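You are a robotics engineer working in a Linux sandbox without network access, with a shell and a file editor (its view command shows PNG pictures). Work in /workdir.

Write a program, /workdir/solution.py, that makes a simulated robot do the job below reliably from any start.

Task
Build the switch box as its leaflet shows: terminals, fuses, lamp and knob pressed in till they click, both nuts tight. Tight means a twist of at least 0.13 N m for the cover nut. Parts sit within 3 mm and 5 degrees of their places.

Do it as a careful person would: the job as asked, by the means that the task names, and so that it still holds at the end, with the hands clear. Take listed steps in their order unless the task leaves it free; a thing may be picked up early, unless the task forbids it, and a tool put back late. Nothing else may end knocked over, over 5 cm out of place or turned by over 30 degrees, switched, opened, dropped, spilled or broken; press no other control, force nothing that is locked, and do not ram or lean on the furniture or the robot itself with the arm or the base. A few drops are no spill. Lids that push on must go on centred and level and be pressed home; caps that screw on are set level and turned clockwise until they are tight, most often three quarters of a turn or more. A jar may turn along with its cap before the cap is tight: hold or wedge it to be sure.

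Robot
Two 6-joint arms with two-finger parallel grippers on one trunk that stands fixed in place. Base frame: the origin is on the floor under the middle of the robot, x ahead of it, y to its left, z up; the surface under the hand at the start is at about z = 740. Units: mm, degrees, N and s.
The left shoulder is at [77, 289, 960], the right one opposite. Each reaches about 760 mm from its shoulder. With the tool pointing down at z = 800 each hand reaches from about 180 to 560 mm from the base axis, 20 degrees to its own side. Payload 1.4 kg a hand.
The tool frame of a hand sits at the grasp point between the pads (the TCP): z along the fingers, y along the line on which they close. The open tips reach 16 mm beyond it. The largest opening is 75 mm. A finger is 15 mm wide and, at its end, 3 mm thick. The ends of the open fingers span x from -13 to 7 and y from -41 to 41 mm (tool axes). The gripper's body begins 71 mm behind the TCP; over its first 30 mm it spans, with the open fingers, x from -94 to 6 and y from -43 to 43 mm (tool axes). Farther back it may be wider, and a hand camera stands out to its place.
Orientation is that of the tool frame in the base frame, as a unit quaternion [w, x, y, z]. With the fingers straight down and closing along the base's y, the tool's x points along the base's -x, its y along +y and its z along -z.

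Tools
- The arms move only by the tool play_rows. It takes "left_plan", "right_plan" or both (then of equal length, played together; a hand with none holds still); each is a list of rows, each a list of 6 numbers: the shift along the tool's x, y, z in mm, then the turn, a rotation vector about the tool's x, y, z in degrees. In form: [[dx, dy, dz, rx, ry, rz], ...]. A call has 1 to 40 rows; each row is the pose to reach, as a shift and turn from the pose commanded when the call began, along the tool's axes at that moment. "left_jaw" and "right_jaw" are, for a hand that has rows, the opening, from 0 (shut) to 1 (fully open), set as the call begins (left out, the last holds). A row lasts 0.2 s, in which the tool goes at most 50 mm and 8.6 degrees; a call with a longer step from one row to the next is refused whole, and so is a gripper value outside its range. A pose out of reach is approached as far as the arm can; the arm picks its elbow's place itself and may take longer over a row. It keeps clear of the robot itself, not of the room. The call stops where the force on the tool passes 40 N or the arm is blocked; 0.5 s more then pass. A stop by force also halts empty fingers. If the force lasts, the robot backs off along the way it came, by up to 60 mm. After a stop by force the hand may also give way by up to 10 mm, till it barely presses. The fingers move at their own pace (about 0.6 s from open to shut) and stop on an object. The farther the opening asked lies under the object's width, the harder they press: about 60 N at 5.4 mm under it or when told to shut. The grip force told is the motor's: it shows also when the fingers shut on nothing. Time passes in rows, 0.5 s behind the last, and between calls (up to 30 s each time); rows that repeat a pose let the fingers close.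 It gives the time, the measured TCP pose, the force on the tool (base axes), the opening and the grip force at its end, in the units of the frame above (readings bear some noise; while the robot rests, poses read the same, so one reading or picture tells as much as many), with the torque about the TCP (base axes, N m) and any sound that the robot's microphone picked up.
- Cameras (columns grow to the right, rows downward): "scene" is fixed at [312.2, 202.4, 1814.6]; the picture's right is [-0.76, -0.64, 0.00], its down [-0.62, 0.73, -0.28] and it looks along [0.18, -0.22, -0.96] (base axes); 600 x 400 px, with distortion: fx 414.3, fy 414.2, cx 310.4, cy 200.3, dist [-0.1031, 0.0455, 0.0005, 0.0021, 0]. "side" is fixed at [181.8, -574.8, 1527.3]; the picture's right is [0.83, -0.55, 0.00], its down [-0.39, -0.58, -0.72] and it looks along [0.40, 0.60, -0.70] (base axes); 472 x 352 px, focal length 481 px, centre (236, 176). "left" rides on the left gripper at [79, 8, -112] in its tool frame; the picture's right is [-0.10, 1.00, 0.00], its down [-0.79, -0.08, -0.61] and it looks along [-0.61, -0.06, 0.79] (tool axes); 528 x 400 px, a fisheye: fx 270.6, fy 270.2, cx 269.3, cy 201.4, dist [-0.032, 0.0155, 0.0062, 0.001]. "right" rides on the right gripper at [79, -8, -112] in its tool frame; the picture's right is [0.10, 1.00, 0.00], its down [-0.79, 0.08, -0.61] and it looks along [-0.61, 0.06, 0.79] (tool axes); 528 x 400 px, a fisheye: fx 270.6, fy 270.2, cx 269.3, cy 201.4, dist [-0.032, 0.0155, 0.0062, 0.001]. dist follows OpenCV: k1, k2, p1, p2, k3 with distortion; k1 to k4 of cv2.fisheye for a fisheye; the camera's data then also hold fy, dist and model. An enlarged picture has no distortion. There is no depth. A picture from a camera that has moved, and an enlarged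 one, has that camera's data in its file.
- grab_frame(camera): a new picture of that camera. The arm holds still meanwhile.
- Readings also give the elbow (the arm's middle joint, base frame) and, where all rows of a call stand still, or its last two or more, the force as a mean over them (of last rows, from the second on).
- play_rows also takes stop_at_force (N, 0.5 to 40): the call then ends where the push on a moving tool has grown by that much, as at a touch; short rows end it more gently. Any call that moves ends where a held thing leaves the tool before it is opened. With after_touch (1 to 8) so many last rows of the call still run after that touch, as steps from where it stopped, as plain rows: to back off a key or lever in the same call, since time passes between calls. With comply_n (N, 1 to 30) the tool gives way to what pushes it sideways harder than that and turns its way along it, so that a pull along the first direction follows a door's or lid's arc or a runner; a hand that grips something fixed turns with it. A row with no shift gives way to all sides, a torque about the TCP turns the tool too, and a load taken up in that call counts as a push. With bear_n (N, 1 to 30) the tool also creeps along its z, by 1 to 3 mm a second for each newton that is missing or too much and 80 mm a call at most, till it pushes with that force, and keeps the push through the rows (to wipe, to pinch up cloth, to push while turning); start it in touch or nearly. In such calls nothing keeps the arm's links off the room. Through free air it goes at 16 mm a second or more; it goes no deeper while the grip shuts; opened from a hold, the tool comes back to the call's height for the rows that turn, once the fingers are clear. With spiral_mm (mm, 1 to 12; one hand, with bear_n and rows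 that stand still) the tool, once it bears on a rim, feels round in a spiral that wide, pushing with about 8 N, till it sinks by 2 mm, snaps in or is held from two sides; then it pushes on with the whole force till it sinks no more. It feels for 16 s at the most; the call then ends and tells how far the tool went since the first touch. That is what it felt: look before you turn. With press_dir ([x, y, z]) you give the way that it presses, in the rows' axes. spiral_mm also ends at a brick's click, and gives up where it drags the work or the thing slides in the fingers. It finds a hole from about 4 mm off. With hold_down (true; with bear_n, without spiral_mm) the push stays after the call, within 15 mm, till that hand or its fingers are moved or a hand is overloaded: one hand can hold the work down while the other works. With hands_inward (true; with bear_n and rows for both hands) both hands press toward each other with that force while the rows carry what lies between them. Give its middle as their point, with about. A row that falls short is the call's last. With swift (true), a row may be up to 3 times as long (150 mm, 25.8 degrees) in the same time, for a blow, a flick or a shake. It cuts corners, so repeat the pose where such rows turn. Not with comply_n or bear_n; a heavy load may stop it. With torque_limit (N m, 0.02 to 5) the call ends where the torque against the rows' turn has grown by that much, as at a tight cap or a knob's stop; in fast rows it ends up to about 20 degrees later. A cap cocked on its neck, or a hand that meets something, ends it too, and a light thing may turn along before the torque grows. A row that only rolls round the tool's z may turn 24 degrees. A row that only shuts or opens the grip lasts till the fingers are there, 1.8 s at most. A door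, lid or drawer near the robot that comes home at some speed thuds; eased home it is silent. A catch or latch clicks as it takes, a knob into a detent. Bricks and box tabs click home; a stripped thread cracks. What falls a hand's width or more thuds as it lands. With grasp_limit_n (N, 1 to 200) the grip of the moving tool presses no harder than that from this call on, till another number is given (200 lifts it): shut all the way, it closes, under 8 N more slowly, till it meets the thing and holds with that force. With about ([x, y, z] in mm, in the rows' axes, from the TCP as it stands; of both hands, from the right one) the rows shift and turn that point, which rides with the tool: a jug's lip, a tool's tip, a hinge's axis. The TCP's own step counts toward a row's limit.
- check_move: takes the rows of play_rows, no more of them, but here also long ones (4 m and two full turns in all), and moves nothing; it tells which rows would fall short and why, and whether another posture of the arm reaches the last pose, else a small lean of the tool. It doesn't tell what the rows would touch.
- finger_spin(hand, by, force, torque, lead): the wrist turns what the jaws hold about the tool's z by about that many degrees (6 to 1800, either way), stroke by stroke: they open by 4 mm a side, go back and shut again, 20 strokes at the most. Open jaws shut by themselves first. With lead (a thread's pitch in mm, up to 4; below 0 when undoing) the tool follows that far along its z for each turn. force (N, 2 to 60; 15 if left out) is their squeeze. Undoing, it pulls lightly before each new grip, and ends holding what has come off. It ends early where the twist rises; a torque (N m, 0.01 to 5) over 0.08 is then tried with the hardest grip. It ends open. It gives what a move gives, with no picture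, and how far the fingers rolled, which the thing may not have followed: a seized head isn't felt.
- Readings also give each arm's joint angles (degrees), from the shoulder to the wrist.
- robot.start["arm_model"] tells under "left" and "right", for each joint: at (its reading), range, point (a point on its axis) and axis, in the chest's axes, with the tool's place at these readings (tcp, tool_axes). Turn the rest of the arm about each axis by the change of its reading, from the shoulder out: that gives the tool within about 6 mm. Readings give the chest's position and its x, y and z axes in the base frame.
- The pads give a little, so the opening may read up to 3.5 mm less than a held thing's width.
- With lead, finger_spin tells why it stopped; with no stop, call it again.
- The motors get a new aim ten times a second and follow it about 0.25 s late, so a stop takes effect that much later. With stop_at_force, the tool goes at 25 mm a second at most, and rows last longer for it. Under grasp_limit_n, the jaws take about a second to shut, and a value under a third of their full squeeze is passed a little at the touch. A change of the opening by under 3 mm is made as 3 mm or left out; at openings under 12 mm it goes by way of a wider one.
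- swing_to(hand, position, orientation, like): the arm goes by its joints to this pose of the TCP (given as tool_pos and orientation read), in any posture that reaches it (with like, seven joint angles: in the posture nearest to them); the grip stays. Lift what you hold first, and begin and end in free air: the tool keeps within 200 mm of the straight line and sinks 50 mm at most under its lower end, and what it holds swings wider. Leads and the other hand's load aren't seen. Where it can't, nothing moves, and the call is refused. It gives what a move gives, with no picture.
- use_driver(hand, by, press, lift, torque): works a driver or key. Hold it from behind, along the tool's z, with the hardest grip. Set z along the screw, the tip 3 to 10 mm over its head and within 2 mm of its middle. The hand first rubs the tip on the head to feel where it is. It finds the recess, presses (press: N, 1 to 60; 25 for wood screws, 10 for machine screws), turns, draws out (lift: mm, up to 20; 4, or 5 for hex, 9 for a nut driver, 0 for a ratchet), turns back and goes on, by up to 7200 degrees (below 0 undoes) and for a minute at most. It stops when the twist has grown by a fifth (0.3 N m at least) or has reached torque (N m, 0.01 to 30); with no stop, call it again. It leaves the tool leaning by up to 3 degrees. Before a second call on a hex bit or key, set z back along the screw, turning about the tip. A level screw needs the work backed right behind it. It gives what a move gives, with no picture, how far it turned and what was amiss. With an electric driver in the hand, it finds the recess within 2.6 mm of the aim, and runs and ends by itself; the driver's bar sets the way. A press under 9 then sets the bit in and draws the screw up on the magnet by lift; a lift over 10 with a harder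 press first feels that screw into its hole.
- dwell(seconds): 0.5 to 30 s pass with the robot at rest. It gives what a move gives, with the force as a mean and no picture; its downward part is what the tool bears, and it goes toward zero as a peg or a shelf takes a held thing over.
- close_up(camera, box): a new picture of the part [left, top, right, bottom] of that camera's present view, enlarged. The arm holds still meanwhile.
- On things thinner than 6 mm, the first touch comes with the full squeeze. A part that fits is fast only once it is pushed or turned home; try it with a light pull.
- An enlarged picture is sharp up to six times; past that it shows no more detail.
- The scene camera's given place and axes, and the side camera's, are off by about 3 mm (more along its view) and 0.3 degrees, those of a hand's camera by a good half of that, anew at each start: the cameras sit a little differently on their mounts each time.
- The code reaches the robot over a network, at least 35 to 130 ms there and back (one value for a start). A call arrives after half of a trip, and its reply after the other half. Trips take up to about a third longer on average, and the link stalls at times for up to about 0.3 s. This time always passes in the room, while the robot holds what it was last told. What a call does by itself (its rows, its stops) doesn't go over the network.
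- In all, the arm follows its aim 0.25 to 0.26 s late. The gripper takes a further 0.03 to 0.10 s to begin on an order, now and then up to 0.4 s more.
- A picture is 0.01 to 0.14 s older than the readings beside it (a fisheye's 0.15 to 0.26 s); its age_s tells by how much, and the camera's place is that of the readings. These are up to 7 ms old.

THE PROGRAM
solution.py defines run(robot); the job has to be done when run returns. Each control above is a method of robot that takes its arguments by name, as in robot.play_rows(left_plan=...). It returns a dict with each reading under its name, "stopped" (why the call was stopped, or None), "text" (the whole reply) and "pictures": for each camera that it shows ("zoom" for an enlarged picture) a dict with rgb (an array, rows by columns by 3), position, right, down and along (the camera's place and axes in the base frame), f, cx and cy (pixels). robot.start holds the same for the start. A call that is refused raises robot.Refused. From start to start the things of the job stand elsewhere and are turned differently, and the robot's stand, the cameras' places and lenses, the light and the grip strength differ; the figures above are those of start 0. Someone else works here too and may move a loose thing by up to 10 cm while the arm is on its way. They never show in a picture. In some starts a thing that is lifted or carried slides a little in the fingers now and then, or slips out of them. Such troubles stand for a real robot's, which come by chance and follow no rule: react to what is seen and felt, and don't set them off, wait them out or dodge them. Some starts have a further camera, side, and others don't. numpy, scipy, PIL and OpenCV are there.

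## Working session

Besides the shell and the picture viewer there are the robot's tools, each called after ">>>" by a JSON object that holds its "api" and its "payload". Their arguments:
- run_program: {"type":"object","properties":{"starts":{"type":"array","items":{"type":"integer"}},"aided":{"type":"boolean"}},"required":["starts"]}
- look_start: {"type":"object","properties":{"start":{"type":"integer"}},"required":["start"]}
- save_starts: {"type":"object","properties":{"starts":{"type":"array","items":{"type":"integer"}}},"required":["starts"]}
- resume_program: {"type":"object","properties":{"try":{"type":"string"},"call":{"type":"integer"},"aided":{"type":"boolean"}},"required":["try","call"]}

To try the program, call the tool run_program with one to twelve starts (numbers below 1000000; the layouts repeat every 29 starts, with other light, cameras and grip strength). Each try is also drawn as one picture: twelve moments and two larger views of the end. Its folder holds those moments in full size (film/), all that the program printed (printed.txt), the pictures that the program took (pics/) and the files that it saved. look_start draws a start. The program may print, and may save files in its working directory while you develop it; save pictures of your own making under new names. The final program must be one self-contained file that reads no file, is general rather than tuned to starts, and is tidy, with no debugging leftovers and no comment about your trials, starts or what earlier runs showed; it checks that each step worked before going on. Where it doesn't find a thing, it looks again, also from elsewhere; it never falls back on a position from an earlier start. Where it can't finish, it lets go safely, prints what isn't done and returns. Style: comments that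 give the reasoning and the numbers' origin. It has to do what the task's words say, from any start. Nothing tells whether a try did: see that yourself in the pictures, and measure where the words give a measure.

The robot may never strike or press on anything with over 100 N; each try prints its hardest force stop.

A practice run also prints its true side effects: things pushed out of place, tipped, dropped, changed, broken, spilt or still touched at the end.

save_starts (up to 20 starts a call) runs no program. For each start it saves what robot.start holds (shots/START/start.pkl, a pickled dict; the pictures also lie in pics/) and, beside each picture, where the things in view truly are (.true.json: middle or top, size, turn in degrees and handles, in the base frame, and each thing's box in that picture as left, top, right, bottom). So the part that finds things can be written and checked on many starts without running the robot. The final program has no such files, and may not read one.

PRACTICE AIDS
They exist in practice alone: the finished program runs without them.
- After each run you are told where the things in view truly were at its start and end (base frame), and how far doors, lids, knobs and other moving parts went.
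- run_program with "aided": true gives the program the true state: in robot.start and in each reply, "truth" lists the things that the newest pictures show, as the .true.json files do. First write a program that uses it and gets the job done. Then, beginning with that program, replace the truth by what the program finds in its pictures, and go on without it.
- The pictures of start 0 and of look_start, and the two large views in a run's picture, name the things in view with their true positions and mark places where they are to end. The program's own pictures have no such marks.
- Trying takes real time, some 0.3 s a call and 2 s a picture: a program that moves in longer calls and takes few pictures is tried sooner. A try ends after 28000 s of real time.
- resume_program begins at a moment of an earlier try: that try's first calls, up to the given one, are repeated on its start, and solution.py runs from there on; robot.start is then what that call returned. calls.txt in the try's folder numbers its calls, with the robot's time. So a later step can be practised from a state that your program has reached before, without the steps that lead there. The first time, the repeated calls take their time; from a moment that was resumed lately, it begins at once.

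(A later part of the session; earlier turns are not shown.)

```bash
cd /workdir; cat lib/geometry.py lib/shapes.py lib/models.py
```

```text
import functools
import heapq
import itertools

import cv2
import numpy as np
from scipy.spatial import ConvexHull, cKDTree
from scipy.spatial.transform import Rotation
from tracing import trace, checkpoint

# ----------------------------------------------------------------------------------------------------
# Geometry. Poses are 4 x 4 matrices, lengths are in mm and angles in degrees.
# ----------------------------------------------------------------------------------------------------

X, Y, Z = np.eye(3)


def rot(vector):
    """The rotation matrix of a rotation vector."""
    return cv2.Rodrigues(np.radians(np.asarray(vector, float)))[0]


def rvec(R):
    return Rotation.from_matrix(R[:3, :3]).as_rotvec(degrees=True)


def frame(R=np.eye(3), p=(0, 0, 0)):
    T = np.eye(4)
    T[:3, :3], T[:3, 3] = R, p
    return T


def shift(p):
    return frame(p=p)


def turn(vector, about=(0, 0, 0)):
    R = rot(vector)
    return frame(R, about - R @ about)


def inv(T):
    return frame(T[:3, :3].T, -T[:3, :3].T @ T[:3, 3])


def apply(T, points):
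    return np.asarray(points, float) @ T[:3, :3].T + T[:3, 3]


def twist(v):
    """A pose from a shift and a rotation vector."""
    return frame(rot(v[3:]), v[:3])


def untwist(T):
    return np.r_[T[:3, 3], rvec(T)]


def norm(v):
    return np.linalg.norm(v, axis=-1)


def unit(v):
    v = np.asarray(v, float)
    return v / np.maximum(norm(v), 1e-9)[..., None]


def angle(a, b):
    return np.degrees(np.arccos(np.clip(unit(a) @ unit(b), -1, 1)))


def between(A, B, share):
    return frame(A[:3, :3] @ rot(share * rvec(inv(A) @ B)), A[:3, 3] + share * (B - A)[:3, 3])


def rectangle(x0, x1, y0, y1, cut=0.0):
    """The outline of a rectangle, its corners cut off by `cut`."""
    if not cut:
        return [(x0, y0), (x1, y0), (x1, y1), (x0, y1)]
    return [(x0 + cut, y0), (x1 - cut, y0), (x1, y0 + cut), (x1, y1 - cut),
            (x1 - cut, y1), (x0 + cut, y1), (x0, y1 - cut), (x0, y0 + cut)]


# ----------------------------------------------------------------------------------------------------
# Kinematics, with the link lengths of robot.start["arm_model"]. The joints are taken as azimuth,
# shoulder, elbow, wrist pitch, wrist yaw and roll, with the same signs for both arms.
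# ----------------------------------------------------------------------------------------------------

SIDE = {'left': 1, 'right': -1}
BASE = {hand: np.array([60.0, 300.0 * side, 960.0]) for hand, side in SIDE.items()}
SHOULDER_OUT, UPPER_ARM, FOREARM, WRIST = 20.0, 264.0, np.array([245.0, 0.0, 60.0]), 74.0
TCP = np.array([44.0, 0.0, 166.3])             # from the wrist's middle, in the tool's axes
DOWN = np.diag([-1.0, 1.0, -1.0])              # the tool's axes with the fingers straight down
JOINT_LOW = np.array([-100, -60, 18, -88, -88, -118.0])    # the arm model's ranges, cut to the room ahead
JOINT_HIGH = np.array([100, 110, 165, 88, 88, 118.0])


def chain(hand, q):
    """The tool's pose, and a point on each joint's axis with that axis."""
    R = rot(Z * q[0])
    points, axes = [BASE[hand]], [Z]
    for link, bend in ((X * SHOULDER_OUT, q[1]), (Z * UPPER_ARM, q[2] - 90), (FOREARM, q[3] - 90)):
        points.append(points[-1] + R @ link)
        axes.append(R[:, 1])
        R = R @ rot(Y * bend)
    points += [points[-1] - R[:, 2] * WRIST] * 2
    axes.append(R[:, 0])
    R = R @ rot(X * q[4])
    axes.append(R[:, 2])
    R = R @ rot(Z * q[5]) @ DOWN
    return frame(R, points[-1] + R @ TCP), np.array(points), np.array(axes)


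def fk(hand, q):
    return chain(hand, q)[0]


def jacobian(hand, q, point=(0, 0, 0)):
    """Shift of a point of the tool and turn of the tool, in the base's axes, for a degree of each joint."""
    T, points, axes = chain(hand, q)
    return np.vstack([np.radians(np.cross(axes, apply(T, point) - points)).T, axes.T])


def ik(hand, T):
    """The joints for one tool pose or an array of them. Out of reach, the elbow comes out straight."""
    R = T[..., :3, :3]
    wrist = T[..., :3, 3] - R @ TCP - BASE[hand]
    azimuth = np.arctan2(wrist[..., 1], wrist[..., 0])
    c, s = np.cos(azimuth)[..., None], np.sin(azimuth)[..., None]
    R = R @ DOWN
    out, across = c * R[..., 0, :] + s * R[..., 1, :], c * R[..., 1, :] - s * R[..., 0, :]
    pitch = np.arctan2(out[..., 2], R[..., 2, 2])
    x = norm(wrist[..., :2]) - SHOULDER_OUT + WRIST * np.sin(pitch)
    z = wrist[..., 2] + WRIST * np.cos(pitch)
    fore = norm(FOREARM)
    bend = np.arccos(np.clip((x * x + z * z - UPPER_ARM ** 2 - fore ** 2) / (2 * UPPER_ARM * fore), -1, 1))
    shoulder = np.arctan2(x, z) - np.arctan2(fore * np.sin(bend), UPPER_ARM + fore * np.cos(bend))
    elbow = bend + np.arctan2(FOREARM[2], FOREARM[0])
    yaw, roll = np.arcsin(np.clip(-across[..., 2], -1, 1)), np.arctan2(across[..., 0], across[..., 1])
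    return np.degrees(np.stack([azimuth, shoulder, elbow, np.pi + pitch - shoulder - elbow, yaw, roll], axis=-1))


def joint_room(q):
    """How far the nearest joint is from its limit. Near straight, 4 degrees of the elbow are worth one."""
    return np.minimum((q - JOINT_LOW) * [1, 1, 0.25, 1, 1, 1], JOINT_HIGH - q).min(axis=-1)


def weight_torques(hand, q):
    """Rough torques (N m) of the links' weights on the joints; only their pattern matters."""
    T, points, axes = chain(hand, q)
    masses = np.array([0, 1.2, 1.0, 0.45, 0.4, 0.7])
    middles = np.vstack([(points[:5] + points[1:]) / 2, points[5] + T[:3, 2] * 75])
    return np.array([np.cross(masses[j:] @ (middles[j:] - points[j]), -Z * 9.81e-3) @ axes[j] for j in range(6)])


def adjoint(T):
    """Takes a twist in the frame T into the frame that T is given in."""
    R = T[:3, :3]
    return np.block([[R, np.radians(np.cross(T[:3, 3], R.T)).T], [np.zeros((3, 3)), R]])
from geometry import *

# ----------------------------------------------------------------------------------------------------
# Shapes
# ----------------------------------------------------------------------------------------------------


class Shape:
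    """A thing as convex solids (to hide and to collide) and as edges (to be found in pictures)."""

    def __init__(self, step):
        self.step = step
        self.hulls, self.rods, self.soft, self.rounding = [], [], [], {}
        self.points, self.tangents = np.zeros((0, 3)), np.zeros((0, 3))

    def add_edge(self, points, tangents):
        self.points = np.vstack([self.points, points])
        self.tangents = np.vstack([self.tangents, tangents])

    def line(self, *corners):
        for a, b in zip(np.array(corners[:-1], float), np.array(corners[1:], float)):
            n = max(1, round(norm(b - a) / self.step - 0.13))
            self.add_edge(a + np.outer((np.arange(n) + 0.5) / n, b - a), np.tile(unit(b - a), (n, 1)))

    def circle(self, x, y, z, r):
        a = np.linspace(0, 2 * np.pi, max(12, int(2 * np.pi * r / self.step)), endpoint=False)
        self.add_edge(np.c_[x + r * np.cos(a), y + r * np.sin(a), z + 0 * a], np.c_[-np.sin(a), np.cos(a), 0 * a])

    def prism(self, outline, axis, low, high, edges='lhs'):
        """A convex outline drawn out along an axis, with edges at its (l)ow end, (h)igh end and (s)ides."""
        ends = [np.insert(np.array(outline, float), axis, v, axis=1) for v in (low, high)]
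        self.hulls.append(np.vstack(ends))
        for key, ring in zip('lh', ends):
            if key in edges:
                self.line(*ring, ring[0])
        if 's' in edges:
            for a, b in zip(*ends):
                self.line(a, b)

    def block(self, x0, x1, y0, y1, z0, z1, edges='lhs', cut=0.0):
        self.prism(rectangle(x0, x1, y0, y1, cut), 2, z0, z1, edges)

    def soft_block(self, low, high, r):
        """A block whose edges are rounded with radius r."""
        self.block(*np.c_[low, high].ravel(), '')
        self.rounding[len(self.hulls) - 1] = 0.35 * r
        middle, half, axes = np.add(low, high) / 2, np.subtract(high, low) / 2 - r, np.eye(3)
        for k, a, b in itertools.product(range(3), (-1, 1), (-1, 1)):
            a, b = a * axes[k - 1], b * axes[k - 2]
            for t in np.linspace(-half[k], half[k], round(2 * half[k] / self.step - 0.13) + 2)[1:-1]:
                self.soft.append([middle + (a + b) * half + t * axes[k], axes[k], a * r, b * r])

    def rod(self, x, y, r, z0, z1, edges='lhs'):
        a = np.arange(12) * np.pi / 6
        self.prism(np.c_[x + r * np.cos(a), y + r * np.sin(a)], 2, z0, z1, '')
        for key, z in zip('lh', (z0, z1)):
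            if key in edges:
                self.circle(x, y, z, r)
        if 's' in edges:
            self.rods.append((x, y, r, z0, z1))

    def done(self):
        faces = [np.unique(ConvexHull(h).equations.round(5), axis=0) for h in self.hulls]
        most = max(len(f) for f in faces)
        self.planes = np.array([np.vstack([f] + [f[:1]] * (most - len(f))) for f in faces], np.float32)
        self.rounding = np.array([[self.rounding.get(i, 0)] for i in range(len(faces))], np.float32)
        self.corners = np.vstack(self.hulls)
        self.low, self.high = self.corners.min(axis=0), self.corners.max(axis=0)
        self.soft = np.reshape(self.soft, (-1, 4, 3))
        return self

    def edges(self, eye):
        """Points and tangents of all edges, with the outlines of round parts as seen from `eye`."""
        points, tangents = [self.points], [self.tangents]
        if len(self.soft):
            # A rounded edge shows in its middle where both its faces are seen, else where the view grazes it.
            core, along, a, b = self.soft.transpose(1, 0, 2)
            facing = [((eye - core - n) * n).sum(axis=1) > 0 for n in (a, b)]
            graze = unit(np.cross(along, eye - core))
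            graze *= np.sign((graze * (a + b)).sum(axis=1, keepdims=True))
            out = np.where((facing[0] != facing[1])[:, None], graze, unit(a + b))
            points.append(core + out * norm(a)[:, None])
            tangents.append(along)
        for x, y, r, z0, z1 in self.rods:
            n = max(2, round((z1 - z0) / self.step - 0.13))
            z = z0 + (np.arange(n) + 0.5) / n * (z1 - z0)
            toward = np.arctan2(eye[1] - y, eye[0] - x)
            aside = np.arccos(r / max(np.hypot(eye[0] - x, eye[1] - y), r))
            for a in (toward - aside, toward + aside):
                points.append(np.c_[x + r * np.cos(a) + 0 * z, y + r * np.sin(a) + 0 * z, z])
                tangents.append(np.tile(Z, (n, 1)))
        return np.vstack(points), np.vstack(tangents)

    def hides(self, points, eye, grow=-0.12):
        """Which points the solids, grown by `grow`, hide from `eye`."""
        normal, offset = self.planes[..., :3], self.planes[..., 3] + self.rounding - np.float32(grow)
        start = (normal @ eye.astype(np.float32) + offset)[..., None]
        rate = normal @ (points - eye).astype(np.float32).T
        t = -start / np.where(np.abs(rate) < 1e-6, np.float32(1e-6), rate)
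        enter = np.where(rate <= -1e-6, t, 0).max(axis=1)
        leave = np.where(rate > -1e-6, t, 1).min(axis=1)
        return (enter < np.minimum(leave, 1)).any(axis=0)

    def distance(self, points):
        """Each point's distance from the nearest solid (below 0 inside; too small off corners)."""
        heights = self.planes[..., :3] @ np.asarray(points, np.float32).T + self.planes[..., 3:]
        return heights.max(axis=1).min(axis=0)

    def skin(self):
        """Points on the solids' edges, at most 4 mm apart."""
        pairs = [h[list(pair)] for h in self.hulls for face in ConvexHull(h).simplices
                 for pair in itertools.combinations(face, 2)]
        points = np.vstack([np.linspace(a, b, int(norm(b - a) / 4) + 2) for a, b in pairs])
        return points[np.unique((points / 2).round(), axis=0, return_index=True)[1]]
from shapes import *

# ----------------------------------------------------------------------------------------------------
# The things. All sizes were measured in enlarged pictures. The box's frame has its origin on the board
# under the box's middle; the switch is at its -x side and the rail at its +y end.
# ----------------------------------------------------------------------------------------------------

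RIM, COVER_TOP, STUD_TOP, SHAFT_TOP = 42.0, 45.0, 58.0, 55.0
RAIL_X, RAIL_TOP, HOLDER_TOP = 15.95, 11.0, 18.0
SLOTS, HOLDERS, STUDS = (16.0, 33.0, 50.0), (-15.9, -45.9), (76.0, -76.0)     # their y
NOTCH_X, NOTCH_Y, NOTCH_FLOOR = -30.0, 90.0, 20.0
SHAFT, LAMP_HOLE = (-36.0, 40.0), (-36.0, -40.0)
BOARD, BOARD_HALF = 12.0, np.array([160.0, 330.0])      # its thickness, and half its size round the box
NESTS, NEST_TOP = [(35.0, -175.0), (35.0, -235.0)], 12.0      # pairs of bars on which a fuse can stand
LAMP_RING = (35.0, -295.0)


def box_shape():
    s = Shape(2.0)
    for m in (1, -1):
        s.block(m * 58.9, m * 56, -91.5, 91.5, 0, RIM, '')
        s.line((m * 58.9, -91.5, RIM), (m * 58.9, 91.5, RIM))
        for z in (4.3, RIM):
            s.line((m * 56, -88.5, z), (m * 56, 88.5, z))
        s.line((-56, m * 88.5, 4.3), (56, m * 88.5, 4.3))
        for z in (1.1, 3.6):        # the base plate
            s.line((-59, m * 91.6, z), (59, m * 91.6, z))
            s.line((m * 59, -91.6, z), (m * 59, 91.6, z))
        for corner, notch in ((-58.9, NOTCH_X - 11), (58.9, NOTCH_X + 11)):
            s.block(corner, notch, m * 91.5, m * 88.5, 0, RIM, '')
            for y, x in ((m * 91.5, corner), (m * 88.5, corner * 56 / 59)):
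                s.line((x, y, RIM), (notch, y, RIM), (notch, y, NOTCH_FLOOR), (NOTCH_X, y, NOTCH_FLOOR))
            s.line((corner, m * 91.5, 4), (corner, m * 91.5, RIM))
        s.block(NOTCH_X - 11, NOTCH_X + 11, m * 91.5, m * 88.5, 0, NOTCH_FLOOR, '')
    s.block(-58.9, 58.9, -91.5, 91.5, 0, 4.3, '')
    for y in STUDS:
        s.rod(0, y, 4.85, 4, RIM)
        s.rod(0, y, 2.85, RIM, STUD_TOP - 1, 's')
        s.circle(0, y, STUD_TOP, 1.9)
    s.rod(*SHAFT, 12.8, 4, 35.85)
    s.rod(*SHAFT, 3.0, 36, SHAFT_TOP - 1, 's')
    s.circle(*SHAFT, SHAFT_TOP + 0.2, 1.8)
    for y in HOLDERS:
        s.block(RAIL_X - 22.9, RAIL_X + 22.9, y - 10.85, y + 10.85, 4.6, HOLDER_TOP, 'lh', 2.0)
        for m in (1, -1):
            s.circle(RAIL_X + m * 12, y, HOLDER_TOP, 3.35)
    s.block(RAIL_X - 11, RAIL_X + 11, 4, 61.9, 4, RAIL_TOP, 'h')
    for y in 7.5 + 17 * np.arange(4):       # the dividers between the terminals' slots
        s.prism([(y - 0.65, RAIL_TOP), (y + 0.65, RAIL_TOP), (y + 0.65, 17), (y, 19.1), (y - 0.65, 17)],
                0, RAIL_X - 11, RAIL_X + 11, '')
        s.line((RAIL_X - 11, y, 19.1), (RAIL_X + 11, y, 19.1))
        for m in (1, -1):
            s.line(*[(RAIL_X + x, y + m * 0.65, z) for x, z in ((-11, 17), (-11, RAIL_TOP), (11, RAIL_TOP), (11, 17))])
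    return s.done()


def fixtures_shape():
    """What stands fixed on the board beside the box."""
    s = Shape(1.5)
    for (x, y), m in itertools.product(NESTS, (1, -1)):
        s.block(x - 21, x + 21, y + m * 4.5, y + m * 11.5, 0, NEST_TOP)
    s.rod(*LAMP_RING, 12, 0, 11.5)
    return s.done()


def ground_shape():
    """The board and the table under it."""
    s = Shape(8.0)
    s.block(*np.c_[-BOARD_HALF, BOARD_HALF].ravel(), -BOARD, 0, 'h')
    s.block(-600, 600, -900, 900, -BOARD - 50, -BOARD, '')
    return s.done()


def surroundings_shape():
    """Room that is left to other things: all behind the board, and a low layer off its ends."""
    s = Shape(8.0)
    x, y = BOARD_HALF
    s.block(x + 35, 600, -900, 900, -BOARD, 300, '')
    for m in (1, -1):
        s.block(-x - 40, 600, m * (y + 60), m * 900, -BOARD, 30, '')
    return s.done()


# A part's frame has its origin in the part's middle and stands as the part does in the finished box.
def terminal_shape():
    s = Shape(1.3)
    s.soft_block((-20, -7, -8), (20, 7, 14), 0.8)
    for m in (1, -1):
        s.prism([(m * 20, -8), (m * 20, -14), (m * 13.4, -14), (m * 11.3, -10.9), (m * 11.3, -8)], 1, -7, 7)
        s.circle(m * 9, 0, 14.2, 3.5)
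        s.line(*[(m * 20.1, y, z) for y, z in rectangle(-4, 4, -3, 5) + [(-4, -3)]])
    return s.done()


def fuse_shape():
    s = Shape(1.3)
    s.soft_block((-21, -9, -4), (21, 9, 14), 1.5)
    for m in (1, -1):
        s.rod(m * 12, 0, 2.95, -11, -4, 'hs')
        s.rod(m * 12, 0, 1.3, -14, -11, 'l')
    return s.done()


def grommet_shape():
    s = Shape(1.3)
    s.block(-10.55, 10.55, -2.05, 2.05, -8.6, 12.5, '')
    for m in (1, -1):
        flange = [(m * y, z) for y, z in ((6.5, 12.5), (6.5, -12.5), (3.53, -12.5), (2.05, -9.5), (2.05, 12.5))]
        s.prism(flange, 0, -14, 14, 'lh')
        for y, z in flange[:3]:
            s.line((-14, y, z), (14, y, z))
        s.line(*[(m * x, y, 12.5) for x, y in ((14, 2.05), (10.55, 2.05), (10.55, -2.05), (14, -2.05))])
        s.line((m * 10.55, 2.05, -8.6), (m * 10.55, -2.05, -8.6))
    return s.done()


def nut_shape():
    s = Shape(1.1)
    s.rod(0, 0, 10.7, -2.4, 7.4)
    s.rod(0, 0, 7.2, -7.3, -2.4, 'ls')
    s.circle(0, 0, 7.4, 3.25)
    s.circle(0, 0, -7.3, 3.6)
    return s.done()


def knob_shape():
    s = Shape(1.3)
    s.rod(0, 0, 13.7, -8, 5, 'ls')
    s.rod(0, 0, 13.0, 5, 7.9, 'h')
    return s.done()


def lamp_shape():
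    s = Shape(1.2)
    s.rod(0, 0, 8.75, 3.6, 14.0, 'ls')
    s.rod(0, 0, 7.0, 14.0, 16.0, '')
    s.rod(0, 0, 11, -0.2, 3.6)
    s.rod(0, 0, 7.4, -16, -0.2, 's')
    return s.done()


def cover_shape():
    """The cover's origin is in the middle of its upper face."""
    s = Shape(2.5)
    s.block(-60.1, 60.1, -92.5, 92.5, -3, 0, 'h', 3.0)
    for x, y, r in ((0, STUDS[0], 3.7), (0, STUDS[1], 3.7), (*SHAFT, 4.0), (*LAMP_HOLE, 7.8)):
        s.circle(x, y, 0, r)
    s.soft_block((4.3, -29.3, 11), (15.7, 29.3, 21.5), 1.0)
    for m in (1, -1):
        s.block(4.6, 15.4, m * 29.1, m * 19.2, 0, 11, 'ls')
    return s.done()


BOX, FIXTURES, GROUND, SURROUNDINGS = box_shape(), fixtures_shape(), ground_shape(), surroundings_shape()

# A finger is a wedge with a flat inner face. Rows: the tool's z, the x of its slanted back, its thickness.
TIP, FINGER_FRONT = 16.0, 6.5
FINGER = np.array([(TIP, -5.5, 2.6), (0, -19, 5.0), (-14, -28, 7.8), (-30, -49, 18), (-50, -94, 26), (-66, -94, 26)])
PAD = 0.4                                      # a finger's face lies this much outside the opening read


@functools.lru_cache(None)
def gripper_shape(opening):
    """The gripper as its camera sees it, with the fingers' outlines as edges."""
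    s = Shape(1.0)
    for m in (1, -1):
        def out(thickness):
            return m * (opening / 2 + PAD + thickness)
        for rows in zip(FINGER[:-1], FINGER[1:]):
            s.hulls.append(np.array([(x, out(y), z) for z, back, thick in rows
                                     for x in (FINGER_FRONT, back) for y in (0, thick)]))
        s.line((-26.3, out(0), -12), (-17.5, out(0), 2), (-5.3, out(0), 15.5), (5.5, out(0), TIP))
        s.line(*[(FINGER_FRONT, out(y), z) for y, z in ((0.3, 15), (1.8, 15), (2.6, 14), (5, 0), (7.8, -14))])
    s.block(-94, FINGER_FRONT, -45, 45, -100, -60, '')
    return s.done()


def gripper_skin():
    """Points all over the shut gripper, and for each the way it goes as the fingers open."""
    points, sides = [], []
    for z in np.r_[np.arange(TIP, -30, -3.0), np.arange(-32, -67, -6.0)]:
        back, thick = (np.interp(-z, -FINGER[:, 0], FINGER[:, k]) for k in (1, 2))
        gap = 3 if z > -30 else 8
        xs = np.linspace(back, FINGER_FRONT, int((FINGER_FRONT - back) / gap) + 2)
        ys = np.linspace(0, thick, int(thick / gap) + 2)
        for x, y, m in itertools.product(xs, ys, (1, -1)):
            if x in xs[[0, -1]] or y in ys[[0, -1]]:
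                points.append((x, m * (y + PAD), z))
                sides.append(m)
    # The body, the motor and wrist behind it, the camera's rod, and the camera on either side of it.
    for box in ((-94, 6.5, -45, 45, -101, -66), (-80, -8, -36, 36, -200, -101),
                (0, 75, -14, 14, -127, -115), (74, 98, -20, 20, -133, -108)):
        grid = [np.linspace(a, b, int((b - a) / 12) + 2) for a, b in zip(box[::2], box[1::2])]
        shell = [p for p in itertools.product(*grid) if any(v in g[[0, -1]] for v, g in zip(p, grid))]
        points += shell
        sides += [0] * len(shell)
    return np.array(points), np.outer(sides, Y / 2)


SKIN, SKIN_OPENING = gripper_skin()
SKIN_HULL = SKIN[ConvexHull(SKIN).vertices]
```

```bash
cd /workdir; cat lib/vision.py
```

```text
from models import *

# ----------------------------------------------------------------------------------------------------
# Fitting shapes to pictures
# ----------------------------------------------------------------------------------------------------


def camera_frame(picture):
    axes = np.array([picture['right'], picture['down'], picture['along']], float).T
    return frame(Rotation.from_matrix(axes).as_matrix(), picture['position'])


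def lens_pixels(picture, points):
    """Where points (camera's frame) show in a camera's whole picture, with its lens's distortion."""
    ray = points[:, :2] / np.maximum(points[:, 2:], 1)
    r = norm(ray)[:, None] + 1e-9
    d = picture.get('dist', np.zeros(4))
    if picture.get('model') == 'fisheye':
        t = np.arctan(r)
        ray = ray * t / r * (1 + d[0] * t ** 2 + d[1] * t ** 4 + d[2] * t ** 6 + d[3] * t ** 8)
    else:
        ray = ray * (1 + d[0] * np.minimum(r, 1) ** 2 + d[1] * np.minimum(r, 1) ** 4)
    return ray * [picture['f'], picture.get('fy', picture['f'])] + [picture['cx'], picture['cy']]


def zoom_box(picture, points, least=0):
    """The part of a camera's picture to enlarge so that it shows the points, if any of them are in view."""
    size = np.array(picture['rgb'].shape[1::-1])
    uv = np.clip(lens_pixels(picture, points), 0, size)
    # An enlarged picture gains detail up to six times.
    form = np.ones(2) if picture.get('model') == 'fisheye' else size / size[0]
    half = np.minimum(form * max((np.ptp(uv, axis=0) / form).max() / 2 + 3, size[0] / 12, least), size / 2)
    middle = np.clip((uv.min(axis=0) + uv.max(axis=0)) / 2, half, size - half)
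    return [int(v) for v in np.r_[middle - half, middle + half]]


class View:
    """An enlarged (so undistorted) picture, its camera's pose, and the things that may hide others in it."""

    def __init__(self, picture, T, screens=()):
        self.rgb, self.T, self.screens = picture['rgb'], T, list(screens)
        self.f, self.centre = picture['f'], np.array([picture['cx'], picture['cy']]) - 0.5
        self.size = np.array(self.rgb.shape[1::-1])
        self.tone = cv2.GaussianBlur(self.rgb.astype(np.float32), (0, 0), 0.8) + 25

    def pixels(self, points):
        """Pixels of points that are given in the camera's frame."""
        return points[..., :2] / np.maximum(points[..., 2:], 1) * self.f + self.centre

    def project(self, points):
        return self.pixels(apply(inv(self.T), points))

    def rays(self, uv):
        return np.c_[(np.atleast_2d(uv) - self.centre) / self.f, np.ones(len(np.atleast_2d(uv)))] @ self.T[:3, :3].T

    def inside(self, uv, rim=3):
        return ((uv >= rim) & (uv <= self.size - 1 - rim)).all(axis=-1)

    def unscreened(self, points):
        """Which points no screen hides."""
        free = np.ones(len(points), bool)
        for shape, place, grow in self.screens:
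            back = inv(place)
            free[free] = ~shape.hides(apply(back, points[free]), apply(back, self.T[:3, 3]), grow)
        return free

    def visible(self, shape, T):
        """Points and tangents (shape's frame) of the edges that can be seen with the shape at T."""
        eye = apply(inv(T), self.T[:3, 3])
        points, tangents = shape.edges(eye)
        end_on = np.abs((unit(points - eye) * tangents).sum(axis=1)) > 0.97
        keep = np.flatnonzero(self.inside(self.project(apply(T, points))) & ~end_on)
        keep = keep[~shape.hides(points[keep], eye)]
        keep = keep[self.unscreened(apply(T, points[keep]))]
        return points[keep], tangents[keep]

    def normals(self, points, tangents):
        """Pixels of edge points (camera's frame) and the edges' normals in the picture."""
        uv = self.pixels(points)
        along = unit(self.pixels(points + 0.2 * tangents) - uv)
        return uv, np.c_[-along[:, 1], along[:, 0]]

    def crossings(self, uv, normal, reach):
        """Edges met within `reach` pixels along each normal: their offsets and their weights (0 to 1)."""
        steps = np.arange(-reach - 2, reach + 3)
        along = np.c_[normal[:, 1], -normal[:, 0]]
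        profile = 0
        for side in (-2, 0, 2):
            at = (uv[:, None] + side * along[:, None] + steps[:, None] * normal[:, None]).astype(np.float32)
            profile = profile + cv2.remap(self.tone, at, None, cv2.INTER_LINEAR, borderMode=cv2.BORDER_REPLICATE) / 3
        slope = norm(profile[:, 2:] - profile[:, :-2])
        before, here, after = slope[:, :-2], slope[:, 1:-1], slope[:, 2:]
        peak = (here > before) & (here >= after)
        offset = steps[2:-2] + peak * 0.5 * (before - after) / np.minimum(before - 2 * here + after, -1e-6)
        # An edge is to count alike in light and shade. A step of 8 % is about three times the pictures' grain.
        step = norm((profile[:, 3:-1] - profile[:, 1:-3]) / profile[:, 2:-2])
        return offset, peak * step ** 3 / (step ** 3 + 0.08 ** 3)

    def misses(self, points, tangents, T, blur):
        """Each edge point's miss in pixels, its weight, and its derivative by a twist in the shape's frame.

        Edges that are found farther off than about `blur` pixels count little."""
        C = inv(self.T) @ T
        seen = apply(C, points)
        uv, normal = self.normals(seen, tangents @ C[:3, :3].T)
        offset, weight = self.crossings(uv, normal, int(2.5 * blur) + 1)
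        weight = weight * np.exp(-0.5 * (offset / blur) ** 2)
        miss = (weight * offset).sum(axis=1) / (weight.sum(axis=1) + 1e-6)
        slope = np.c_[normal, -(normal * seen[:, :2]).sum(axis=1) / seen[:, 2]] * self.f / seen[:, 2:] @ C[:3, :3]
        return miss, weight.max(axis=1), np.c_[slope, np.radians(np.cross(points, slope))]


class Fit:
    """A shape moved from T till its edges lie on those of the pictures.

    `spread` is the covariance (or six deviations) of the twist, in the shape's frame, by which the shape may
    differ from `prior`. `found` is the share of its `count` visible edge points that the pictures show."""

    def __init__(self, views, shape, T, spread, blurs=(6, 4, 2.5, 1.5, 1.2), prior=None):
        prior = T if prior is None else prior
        spread = np.asarray(spread, float)
        stiff = np.linalg.inv(spread) if spread.ndim == 2 else np.diag(spread ** -2.0)
        found, self.information = np.zeros(0), np.zeros((6, 6))
        for blur in blurs:
            seen = [(view, *view.visible(shape, T)) for view in views]
            seen = [s for s in seen if len(s[1]) > 3]
            for _ in range(3 if seen else 0):
                terms = [view.misses(points, tangents, T, blur) for view, points, tangents in seen]
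                miss, found, slope = (np.concatenate(x) for x in zip(*terms))
                # Neighbouring points err alike, so each counts as a measure to two blurs only.
                weighted = slope * found[:, None] / (2 * blur) ** 2
                self.information = weighted.T @ slope
                pull = weighted.T @ miss - stiff @ untwist(inv(prior) @ T)
                T = T @ twist(np.linalg.solve(self.information + stiff, pull))
        self.T, self.count, self.found = T, len(found), found.sum() / max(len(found), 1)
        self.change = untwist(inv(prior) @ T)
        self.strain = float(self.change @ stiff @ self.change)
        self.spread = np.linalg.inv(self.information + stiff)


def search(view, shape, T, reach, turns=(0,), count=3):
    """Poses of the shape whose edges suit the picture best, up to `reach` pixels aside and turned by `turns`."""
    small = cv2.resize(np.log(view.tone), None, fx=0.5, fy=0.5, interpolation=cv2.INTER_AREA)
    gx, gy = (cv2.Sobel(small, cv2.CV_32F, *d, scale=0.25) for d in ((1, 0), (0, 1)))
    whole = np.sqrt((gx ** 2 + gy ** 2).sum(axis=2))
    n = int(reach / 2)
    maps = []
    for a in np.arange(12) * np.pi / 12:
        across = norm(gx * np.cos(a) + gy * np.sin(a))
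        suits = (across / (whole + 1e-6)) ** 8 * whole ** 2 / (whole ** 2 + 0.15 ** 2)
        maps.append(np.pad(cv2.GaussianBlur(suits.astype(np.float32), (0, 0), 1.2), n))
    points, tangents = view.visible(shape, T)
    if len(points) < 4:
        return [T]
    some = slice(None, None, 1 + len(points) // 300)
    middle = apply(inv(view.T) @ T, points.mean(axis=0))
    results = []
    for degrees in turns:
        C = turn(unit(middle) * degrees) @ inv(view.T) @ T
        uv, normal = view.normals(apply(C, points[some]), tangents[some] @ C[:3, :3].T)
        kind = np.round(np.arctan2(normal[:, 1], normal[:, 0]) * 12 / np.pi).astype(int) % 12
        score = np.zeros((2 * n + 1, 2 * n + 1), np.float32)
        for (u, v), k in zip((uv[view.inside(uv)] / 2).astype(int), kind[view.inside(uv)]):
            score += maps[k][v:v + 2 * n + 1, u:u + 2 * n + 1]
        for v, u in np.argwhere((score == cv2.dilate(score, np.ones((5, 5)))) & (score > 0.7 * score.max())):
            aim = np.r_[(view.pixels(middle) + 2 * np.array([u - n, v - n]) - view.centre) / view.f, 1]
            results.append((score[v, u], view.T @ turn(np.degrees(np.cross(unit(middle), unit(aim)))) @ C))
    results.sort(key=lambda result: -result[0])
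    return [pose for _, pose in results[:count]] or [T]
```

```bash
cd /workdir; cat lib/arm.py
```

```text
from vision import *

# ----------------------------------------------------------------------------------------------------
# An arm: moving its soft, sticky joints, and knowing where its tool truly is
# ----------------------------------------------------------------------------------------------------

# These were measured on the arms. A sliding joint trails its aim by LEAD (rows: going down, going up),
# and by LAG seconds of its speed; a joint at rest starts only when the aim leads by KICK more, and it
# comes to rest within about SCATTER of where it should.
LEAD = np.array([[-0.33, -1.45, -0.85, -0.75, -0.68, -0.55], [0.3, 1.15, 0.6, 0.7, 0.65, 0.55]])
KICK = np.array([0.03, 0.35, 0.25, 0.15, 0.2, 0.15])
SCATTER = np.array([0.09, 0.2, 0.25, 0.18, 0.1, 0.1])
LAG = np.array([0, 0, 0, 0.13, 0.13, 0.1])
STIFFNESS = np.array([80, 78, 76, 10, 10, 10.0])        # N m a radian
FLEX = 0.13                                             # mm that the tool seems to sink for each N it pushes
BACKLASH = 0.17                                         # play between a motor and its link, to each side
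ROW_TIME, ROW_SHIFT, ROW_TURN, MOST_ROWS = 0.2, 48.0, 8.3, 40
FULL_OPENING = 75.0

# How the true tool may differ from the readings: the deviation of each unknown.
UNKNOWNS = {'offset': [3.0] * 6,                        # of the joints' zeros
            'sag': [0.01, 0.3, 0.3, 1, 1, 0.01],        # degrees for each N m of the links' weight
            'slack': [0.15, 0.1, 0.1, 0.1, 0.15, 0.15],
            'base': [4, 4, 3, 0.35, 0.35, 0.3],         # the arm's stand against the box as first seen
            'local': [0.6, 0.6, 0.6, 0.12, 0.12, 0.12],     # what is left over; it fades as the arm moves
            'mount': [1.8, 1.8, 2.2, 0.2, 0.2, 0.2]}    # of the camera on the gripper
OFFSET, SAG, SLACK, STAND, LOCAL, MOUNT = (slice(6 * i, 6 * i + 6) for i in range(6))
DEVIATION = np.concatenate(list(UNKNOWNS.values()))


class Blocked(Exception):
    """The robot stopped a move by itself."""


def read_pose(reply, hand):
    w, x, y, z = reply[hand + '_orientation']
    return frame(Rotation.from_quat([x, y, z, w]).as_matrix(), reply[hand + '_tool_pos'])


class Arm:
    def __init__(self, robot, hand):
        self.robot, self.hand = robot, hand
        self.lens = robot.start['pictures'][hand]
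        self.mount = inv(read_pose(robot.start, hand)) @ camera_frame(self.lens)
        self.lead = LEAD.copy()
        self.x, self.P = np.zeros(len(DEVIATION)), np.diag(DEVIATION ** 2)
        self.x[SLACK] = -BACKLASH * np.array([1, 0.6, 0.6, 0.5, 1, 0.8])
        self.q, self.slack, self.sounds, self.load = None, np.zeros(6), [], (0, None)
        self.take(robot.start)
        self.aim, self.aim_known = self.q.copy(), False

    # Readings

    def take(self, reply):
        """Takes in a reply's readings. The joints are read to 0.1 degrees; the tool's place is finer."""
        j, m = reply[self.hand + '_joint angles'], SIDE[self.hand]
        q = np.array([-m * j[0], j[1], j[3], j[4], m * (j[5] - 90), m * j[6]])
        J = jacobian(self.hand, q)[:3]
        q = q + J.T @ np.linalg.solve(J @ J.T + 9 * np.eye(3), reply[self.hand + '_tool_pos'] - fk(self.hand, q)[:3, 3])
        if self.q is not None:
            self.slack = np.clip(self.slack + (q - self.q) / BACKLASH, -1, 1)
            kept = np.exp(-norm(jacobian(self.hand, q) @ (q - self.q) * [1, 1, 1, 4, 4, 4]) / 250)
            self.x[LOCAL] *= kept
            self.P[LOCAL] *= kept
            self.P[:, LOCAL] *= kept
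            self.P[LOCAL, LOCAL] += np.diag((1 - kept ** 2) * DEVIATION[LOCAL] ** 2)
        self.q, self.reply = q, reply
        self.opening, self.squeeze = reply[self.hand + '_gripper_width'], reply[self.hand + '_gripper_force']
        self.force = np.array(reply[self.hand + '_force'])
        self.sounds += [line for line in reply['text'].splitlines() if line.startswith('heard')]

    def errors(self, q, x):
        return x[OFFSET] + x[SAG] * weight_torques(self.hand, q) + x[SLACK] * self.slack

    def tool(self, q=None, x=None):
        """The true pose of the tool at the joint readings q."""
        q, x = self.q if q is None else q, self.x if x is None else x
        return self.stand(x) @ fk(self.hand, q + self.errors(q, x)) @ twist(x[LOCAL])

    def stand(self, x):
        return shift(x[STAND][:3]) @ turn(x[STAND][3:], BASE[self.hand])

    def camera(self, q=None, x=None):
        return self.tool(q, x) @ self.mount @ twist((self.x if x is None else x)[MOUNT])

    def joints(self, T):
        """The joint readings at which the tool truly is at T. For an array of poses the sag is taken as now."""
        q = ik(self.hand, inv(self.stand(self.x)) @ T @ inv(twist(self.x[LOCAL])))
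        return q - self.errors(q - self.errors(q, self.x) if q.ndim == 1 else self.q, self.x)

    # Seeing

    def look(self, points, margin=0):
        """An enlarged picture that shows these points, and spans at least `margin` pixels to each side."""
        box = zoom_box(self.lens, apply(inv(self.camera()), points), margin)
        picture = self.robot.close_up(camera=self.hand, box=box)['pictures']['zoom']
        return View(picture, self.camera(), [(gripper_shape(round(self.opening)), self.tool(), 1.5)])

    def learn(self, view, shape, T, on_hand=False, play=0.15):
        """Corrects the arm's errors by a shape whose pose is known, in the room or on the hand (a Kalman step).

        The shape may have so many mm of `play` on the level. Tells whether it was found."""
        def seen(x):
            return inv(self.mount @ twist(x[MOUNT]) if on_hand else self.camera(x=x)) @ T
        back, before = inv(seen(self.x)), self.x.copy()
        H = np.array([untwist(back @ seen(self.x + 0.01 * e)) / 0.01 for e in np.eye(len(self.x))]).T
        spread = H @ self.P @ H.T + np.diag([play, play, 0.15, 0.06, 0.06, 0.4 * play]) ** 2
        prior = view.T @ seen(self.x)
        doubt = 2.5 * np.sqrt(np.diag(spread))
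        reach, swivel = norm(doubt[:3]) * view.f / norm(seen(self.x)[:3, 3]), int(doubt[3:].max() / 2)
        starts = search(view, shape, prior, min(reach, 130), 2 * np.arange(-swivel, swivel + 1), 4) if reach > 12 else [prior]
        fit = max((Fit([view], shape, start, spread, prior=prior) for start in starts), key=lambda f: f.found)
        trace('learn', self.hand, len(starts), fit.count, fit.found, fit.strain, fit.change, view=view, items=[(shape, fit.T)])
        if fit.found < 0.45 or fit.count < 40 or fit.strain > 60:
            return False
        gain = self.P @ H.T @ np.linalg.inv(spread)
        for _ in range(3):
            self.x = before + gain @ (fit.change - untwist(back @ seen(self.x)) + H @ (self.x - before))
        self.P -= gain @ (spread - fit.spread) @ gain.T
        view.T = self.camera()
        view.screens[:1] = [(gripper_shape(round(self.opening)), self.tool(), 1.5)]
        return True

    # Moving

    def play(self, aims, opening=None, **options):
        """Plays a list of joint aims as rows, splitting steps that are too long for a row."""
        poses = [fk(self.hand, self.aim)]
        for a, b in zip([self.aim, *aims], aims):
            step = untwist(inv(poses[-1]) @ fk(self.hand, b))
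            n = int(1.05 * max(norm(step[:3]) / ROW_SHIFT, norm(step[3:]) / ROW_TURN)) + 1
            poses += [fk(self.hand, a + (b - a) * (i + 1) / n) for i in range(n)]
        if opening is not None:
            options[self.hand + '_jaw'] = float(np.clip(opening / FULL_OPENING, 0, 1))
        self.aim = np.array(aims[-1])
        # A call's rows turn by less than half a turn, so that their rotation vectors run on smoothly.
        for first in range(0, len(poses) - 1, MOST_ROWS // 2):
            rows = [untwist(inv(poses[first]) @ T).tolist() for T in poses[first + 1:first + 1 + MOST_ROWS // 2]]
            self.take(self.robot.play_rows(**{self.hand + '_plan': rows}, **options))
            if self.reply['stopped']:
                self.aim, self.aim_known = self.q.copy(), False
                raise Blocked(self.reply['stopped'])

    def swing(self, q):
        """A move by the robot's own planner, after which the aim is known exactly."""
        T = fk(self.hand, q)
        x, y, z, w = Rotation.from_matrix(T[:3, :3]).as_quat()
        self.take(self.robot.swing_to(hand=self.hand, position=T[:3, 3].tolist(), orientation=[w, x, y, z]))
        self.aim, self.aim_known = np.array(q), not self.reply['stopped']

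    def bearing(self, q):
        """How far the joints' aims have to lead to bear the load in the hand."""
        weight, middle = self.load
        return self.loading(Z * weight, middle, q=q) if weight else np.zeros(6)

    def leading(self, path):
        """The aims that take the joints along a path (a point a row), with friction, lag and load allowed for."""
        lead = np.clip(self.aim - self.q - self.bearing(self.q), *self.lead)
        aims, last, sense = [], self.q, np.zeros(6)
        for q in path:
            moves = np.abs(q - last) > 0.08
            now = np.where(moves, np.sign(q - last), sense)
            lead = np.where(moves, np.where(q > last, *self.lead[::-1]), lead)
            aims.append(np.where(moves, q, last) + lead + moves * (q - last) * LAG / ROW_TIME
                        + (now != sense) * now * KICK / 2 + self.bearing(q))
            last, sense = np.where(moves, q, last), now
        return aims

    def follow(self, path, opening=None, rests=3, **options):
        """Goes along a path of joint readings. Three rows of rest let the arm stand still in the next picture."""
        before, path = self.q, list(path) + [path[-1]] * rests
        self.play(self.leading(path), opening, **options)
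        # A joint that has slid some way shows its friction.
        lead, slid = self.aim - self.q - self.bearing(self.q), self.q - before
        for k, sense in enumerate((-1, 1)):
            shows = (sense * slid > 2) & (np.abs(lead - self.lead[k]) < 0.6) & (rests == 3)
            self.lead[k] += 0.12 * shows * (lead - self.lead[k])
        trace('  lead', np.where(np.abs(slid) > 2, lead, np.nan), self.load[0])

    def line(self, T, speed=40.0):
        """The path that takes the tool straight to T, at `speed` mm a second and slower toward its end."""
        here = self.tool()
        step = untwist(inv(here) @ T)
        n = int(max(norm(step[:3]), 5 * norm(step[3:])) / speed / ROW_TIME * 1.3) + 1
        return [self.joints(between(here, T, np.sin(np.pi / 2 * (i + 1) / n))) for i in range(n)]

    def go(self, T, speed=40.0, opening=None, rests=3):
        self.follow(self.line(T, speed), opening, rests)

    def miss(self, T, point=(0, 0, 0)):
        """What is missing till the tool is at T: the shift of a point of it and the turn, in the base's axes."""
        here = self.tool()
        return np.r_[apply(T, point) - apply(here, point), rvec(T @ inv(here))]

    def settle(self, T, point=(0, 0, 0), within=(0.7, 2.0, 1.2, 1.2), tries=5):
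        """Trims the tool's pose till a point of it is `within` T: sideways, in height, in lean and in turn.

        A joint lands only roughly where it is sent, so each trim moves just those joints that gain by it.
        The sideways miss is taken as it will be once the shoulder has made up for the miss in height."""
        for attempt in range(tries + 1):
            J = jacobian(self.hand, self.q, point)
            measure = np.eye(6)
            measure[:2, 2] = -J[:2, 1] / J[2, 1]
            measure /= np.array(within)[[0, 0, 1, 2, 2, 3], None]
            miss = measure @ self.miss(T, point)
            trace('  settle', attempt, miss)
            if max(norm(miss[:2]), abs(miss[2]), norm(miss[3:5]), abs(miss[5])) < 1 + 0.08 * attempt:
                return True
            if attempt < tries:
                best = (np.inf, None)
                for used in np.array(list(itertools.product((0, 1), repeat=6))[1:]):
                    A = measure @ J * used
                    step = np.linalg.solve(A.T @ A + 0.15 * np.eye(6), A.T @ miss)
                    left = norm(miss - A @ step) ** 2 + ((A * SCATTER) ** 2).sum()
                    best = min(best, (left, step), key=lambda option: option[0])
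                step = best[1]
                aim = self.slack_aim() + step + np.sign(step) * self.friction()
                self.play([aim + np.sign(step) * KICK, aim, aim])
        return False

    def slack_aim(self):
        """The aim at which no joint strains against its friction, so that none creeps."""
        return self.q + self.lead.mean(axis=0) + self.bearing(self.q)

    def friction(self):
        return np.ptp(self.lead, axis=0) / 2

    def raised(self, T, point, height):
        """The pose from which the shoulder alone lowers a point of the tool by `height` to where it is at T."""
        q = self.joints(T)
        return self.tool(q + np.eye(6)[1] * height / jacobian(self.hand, q, point)[2, 1])

    def lowering(self, height, point):
        """Aims that lower a point of the tool by the shoulder alone: the other joints stick, and add no error."""
        step = -height / jacobian(self.hand, self.q, point)[2, 1]
        return [self.slack_aim() + np.eye(6)[1] * (self.friction() + share * step) for share in (0.5, 0.8, 1, 1, 1)]

    def loading(self, force, point=(0, 0, 0), torque=(0, 0, 0), q=None):
        """How far the joints' aims have to lead for the tool to push with `force` at a point and to twist."""
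        J = jacobian(self.hand, self.q if q is None else q, point)
        return np.degrees((np.degrees(J[:3]).T @ force / 1000 + J[3:].T @ torque) / STIFFNESS)

    def pressing(self, T, point, force):
        """The aim at which the tool, being at T, pushes down through one of its points with `force`."""
        return self.slack_aim() + self.joints(T) - self.q + self.loading(-Z * force, point) + np.eye(6)[1] * self.friction()

    def ramp(self, aim, rows):
        self.play([*np.linspace(self.aim, aim, rows + 1)[1:], aim])

    def jaws(self, opening, **options):
        self.play([self.aim], opening, **options)
```

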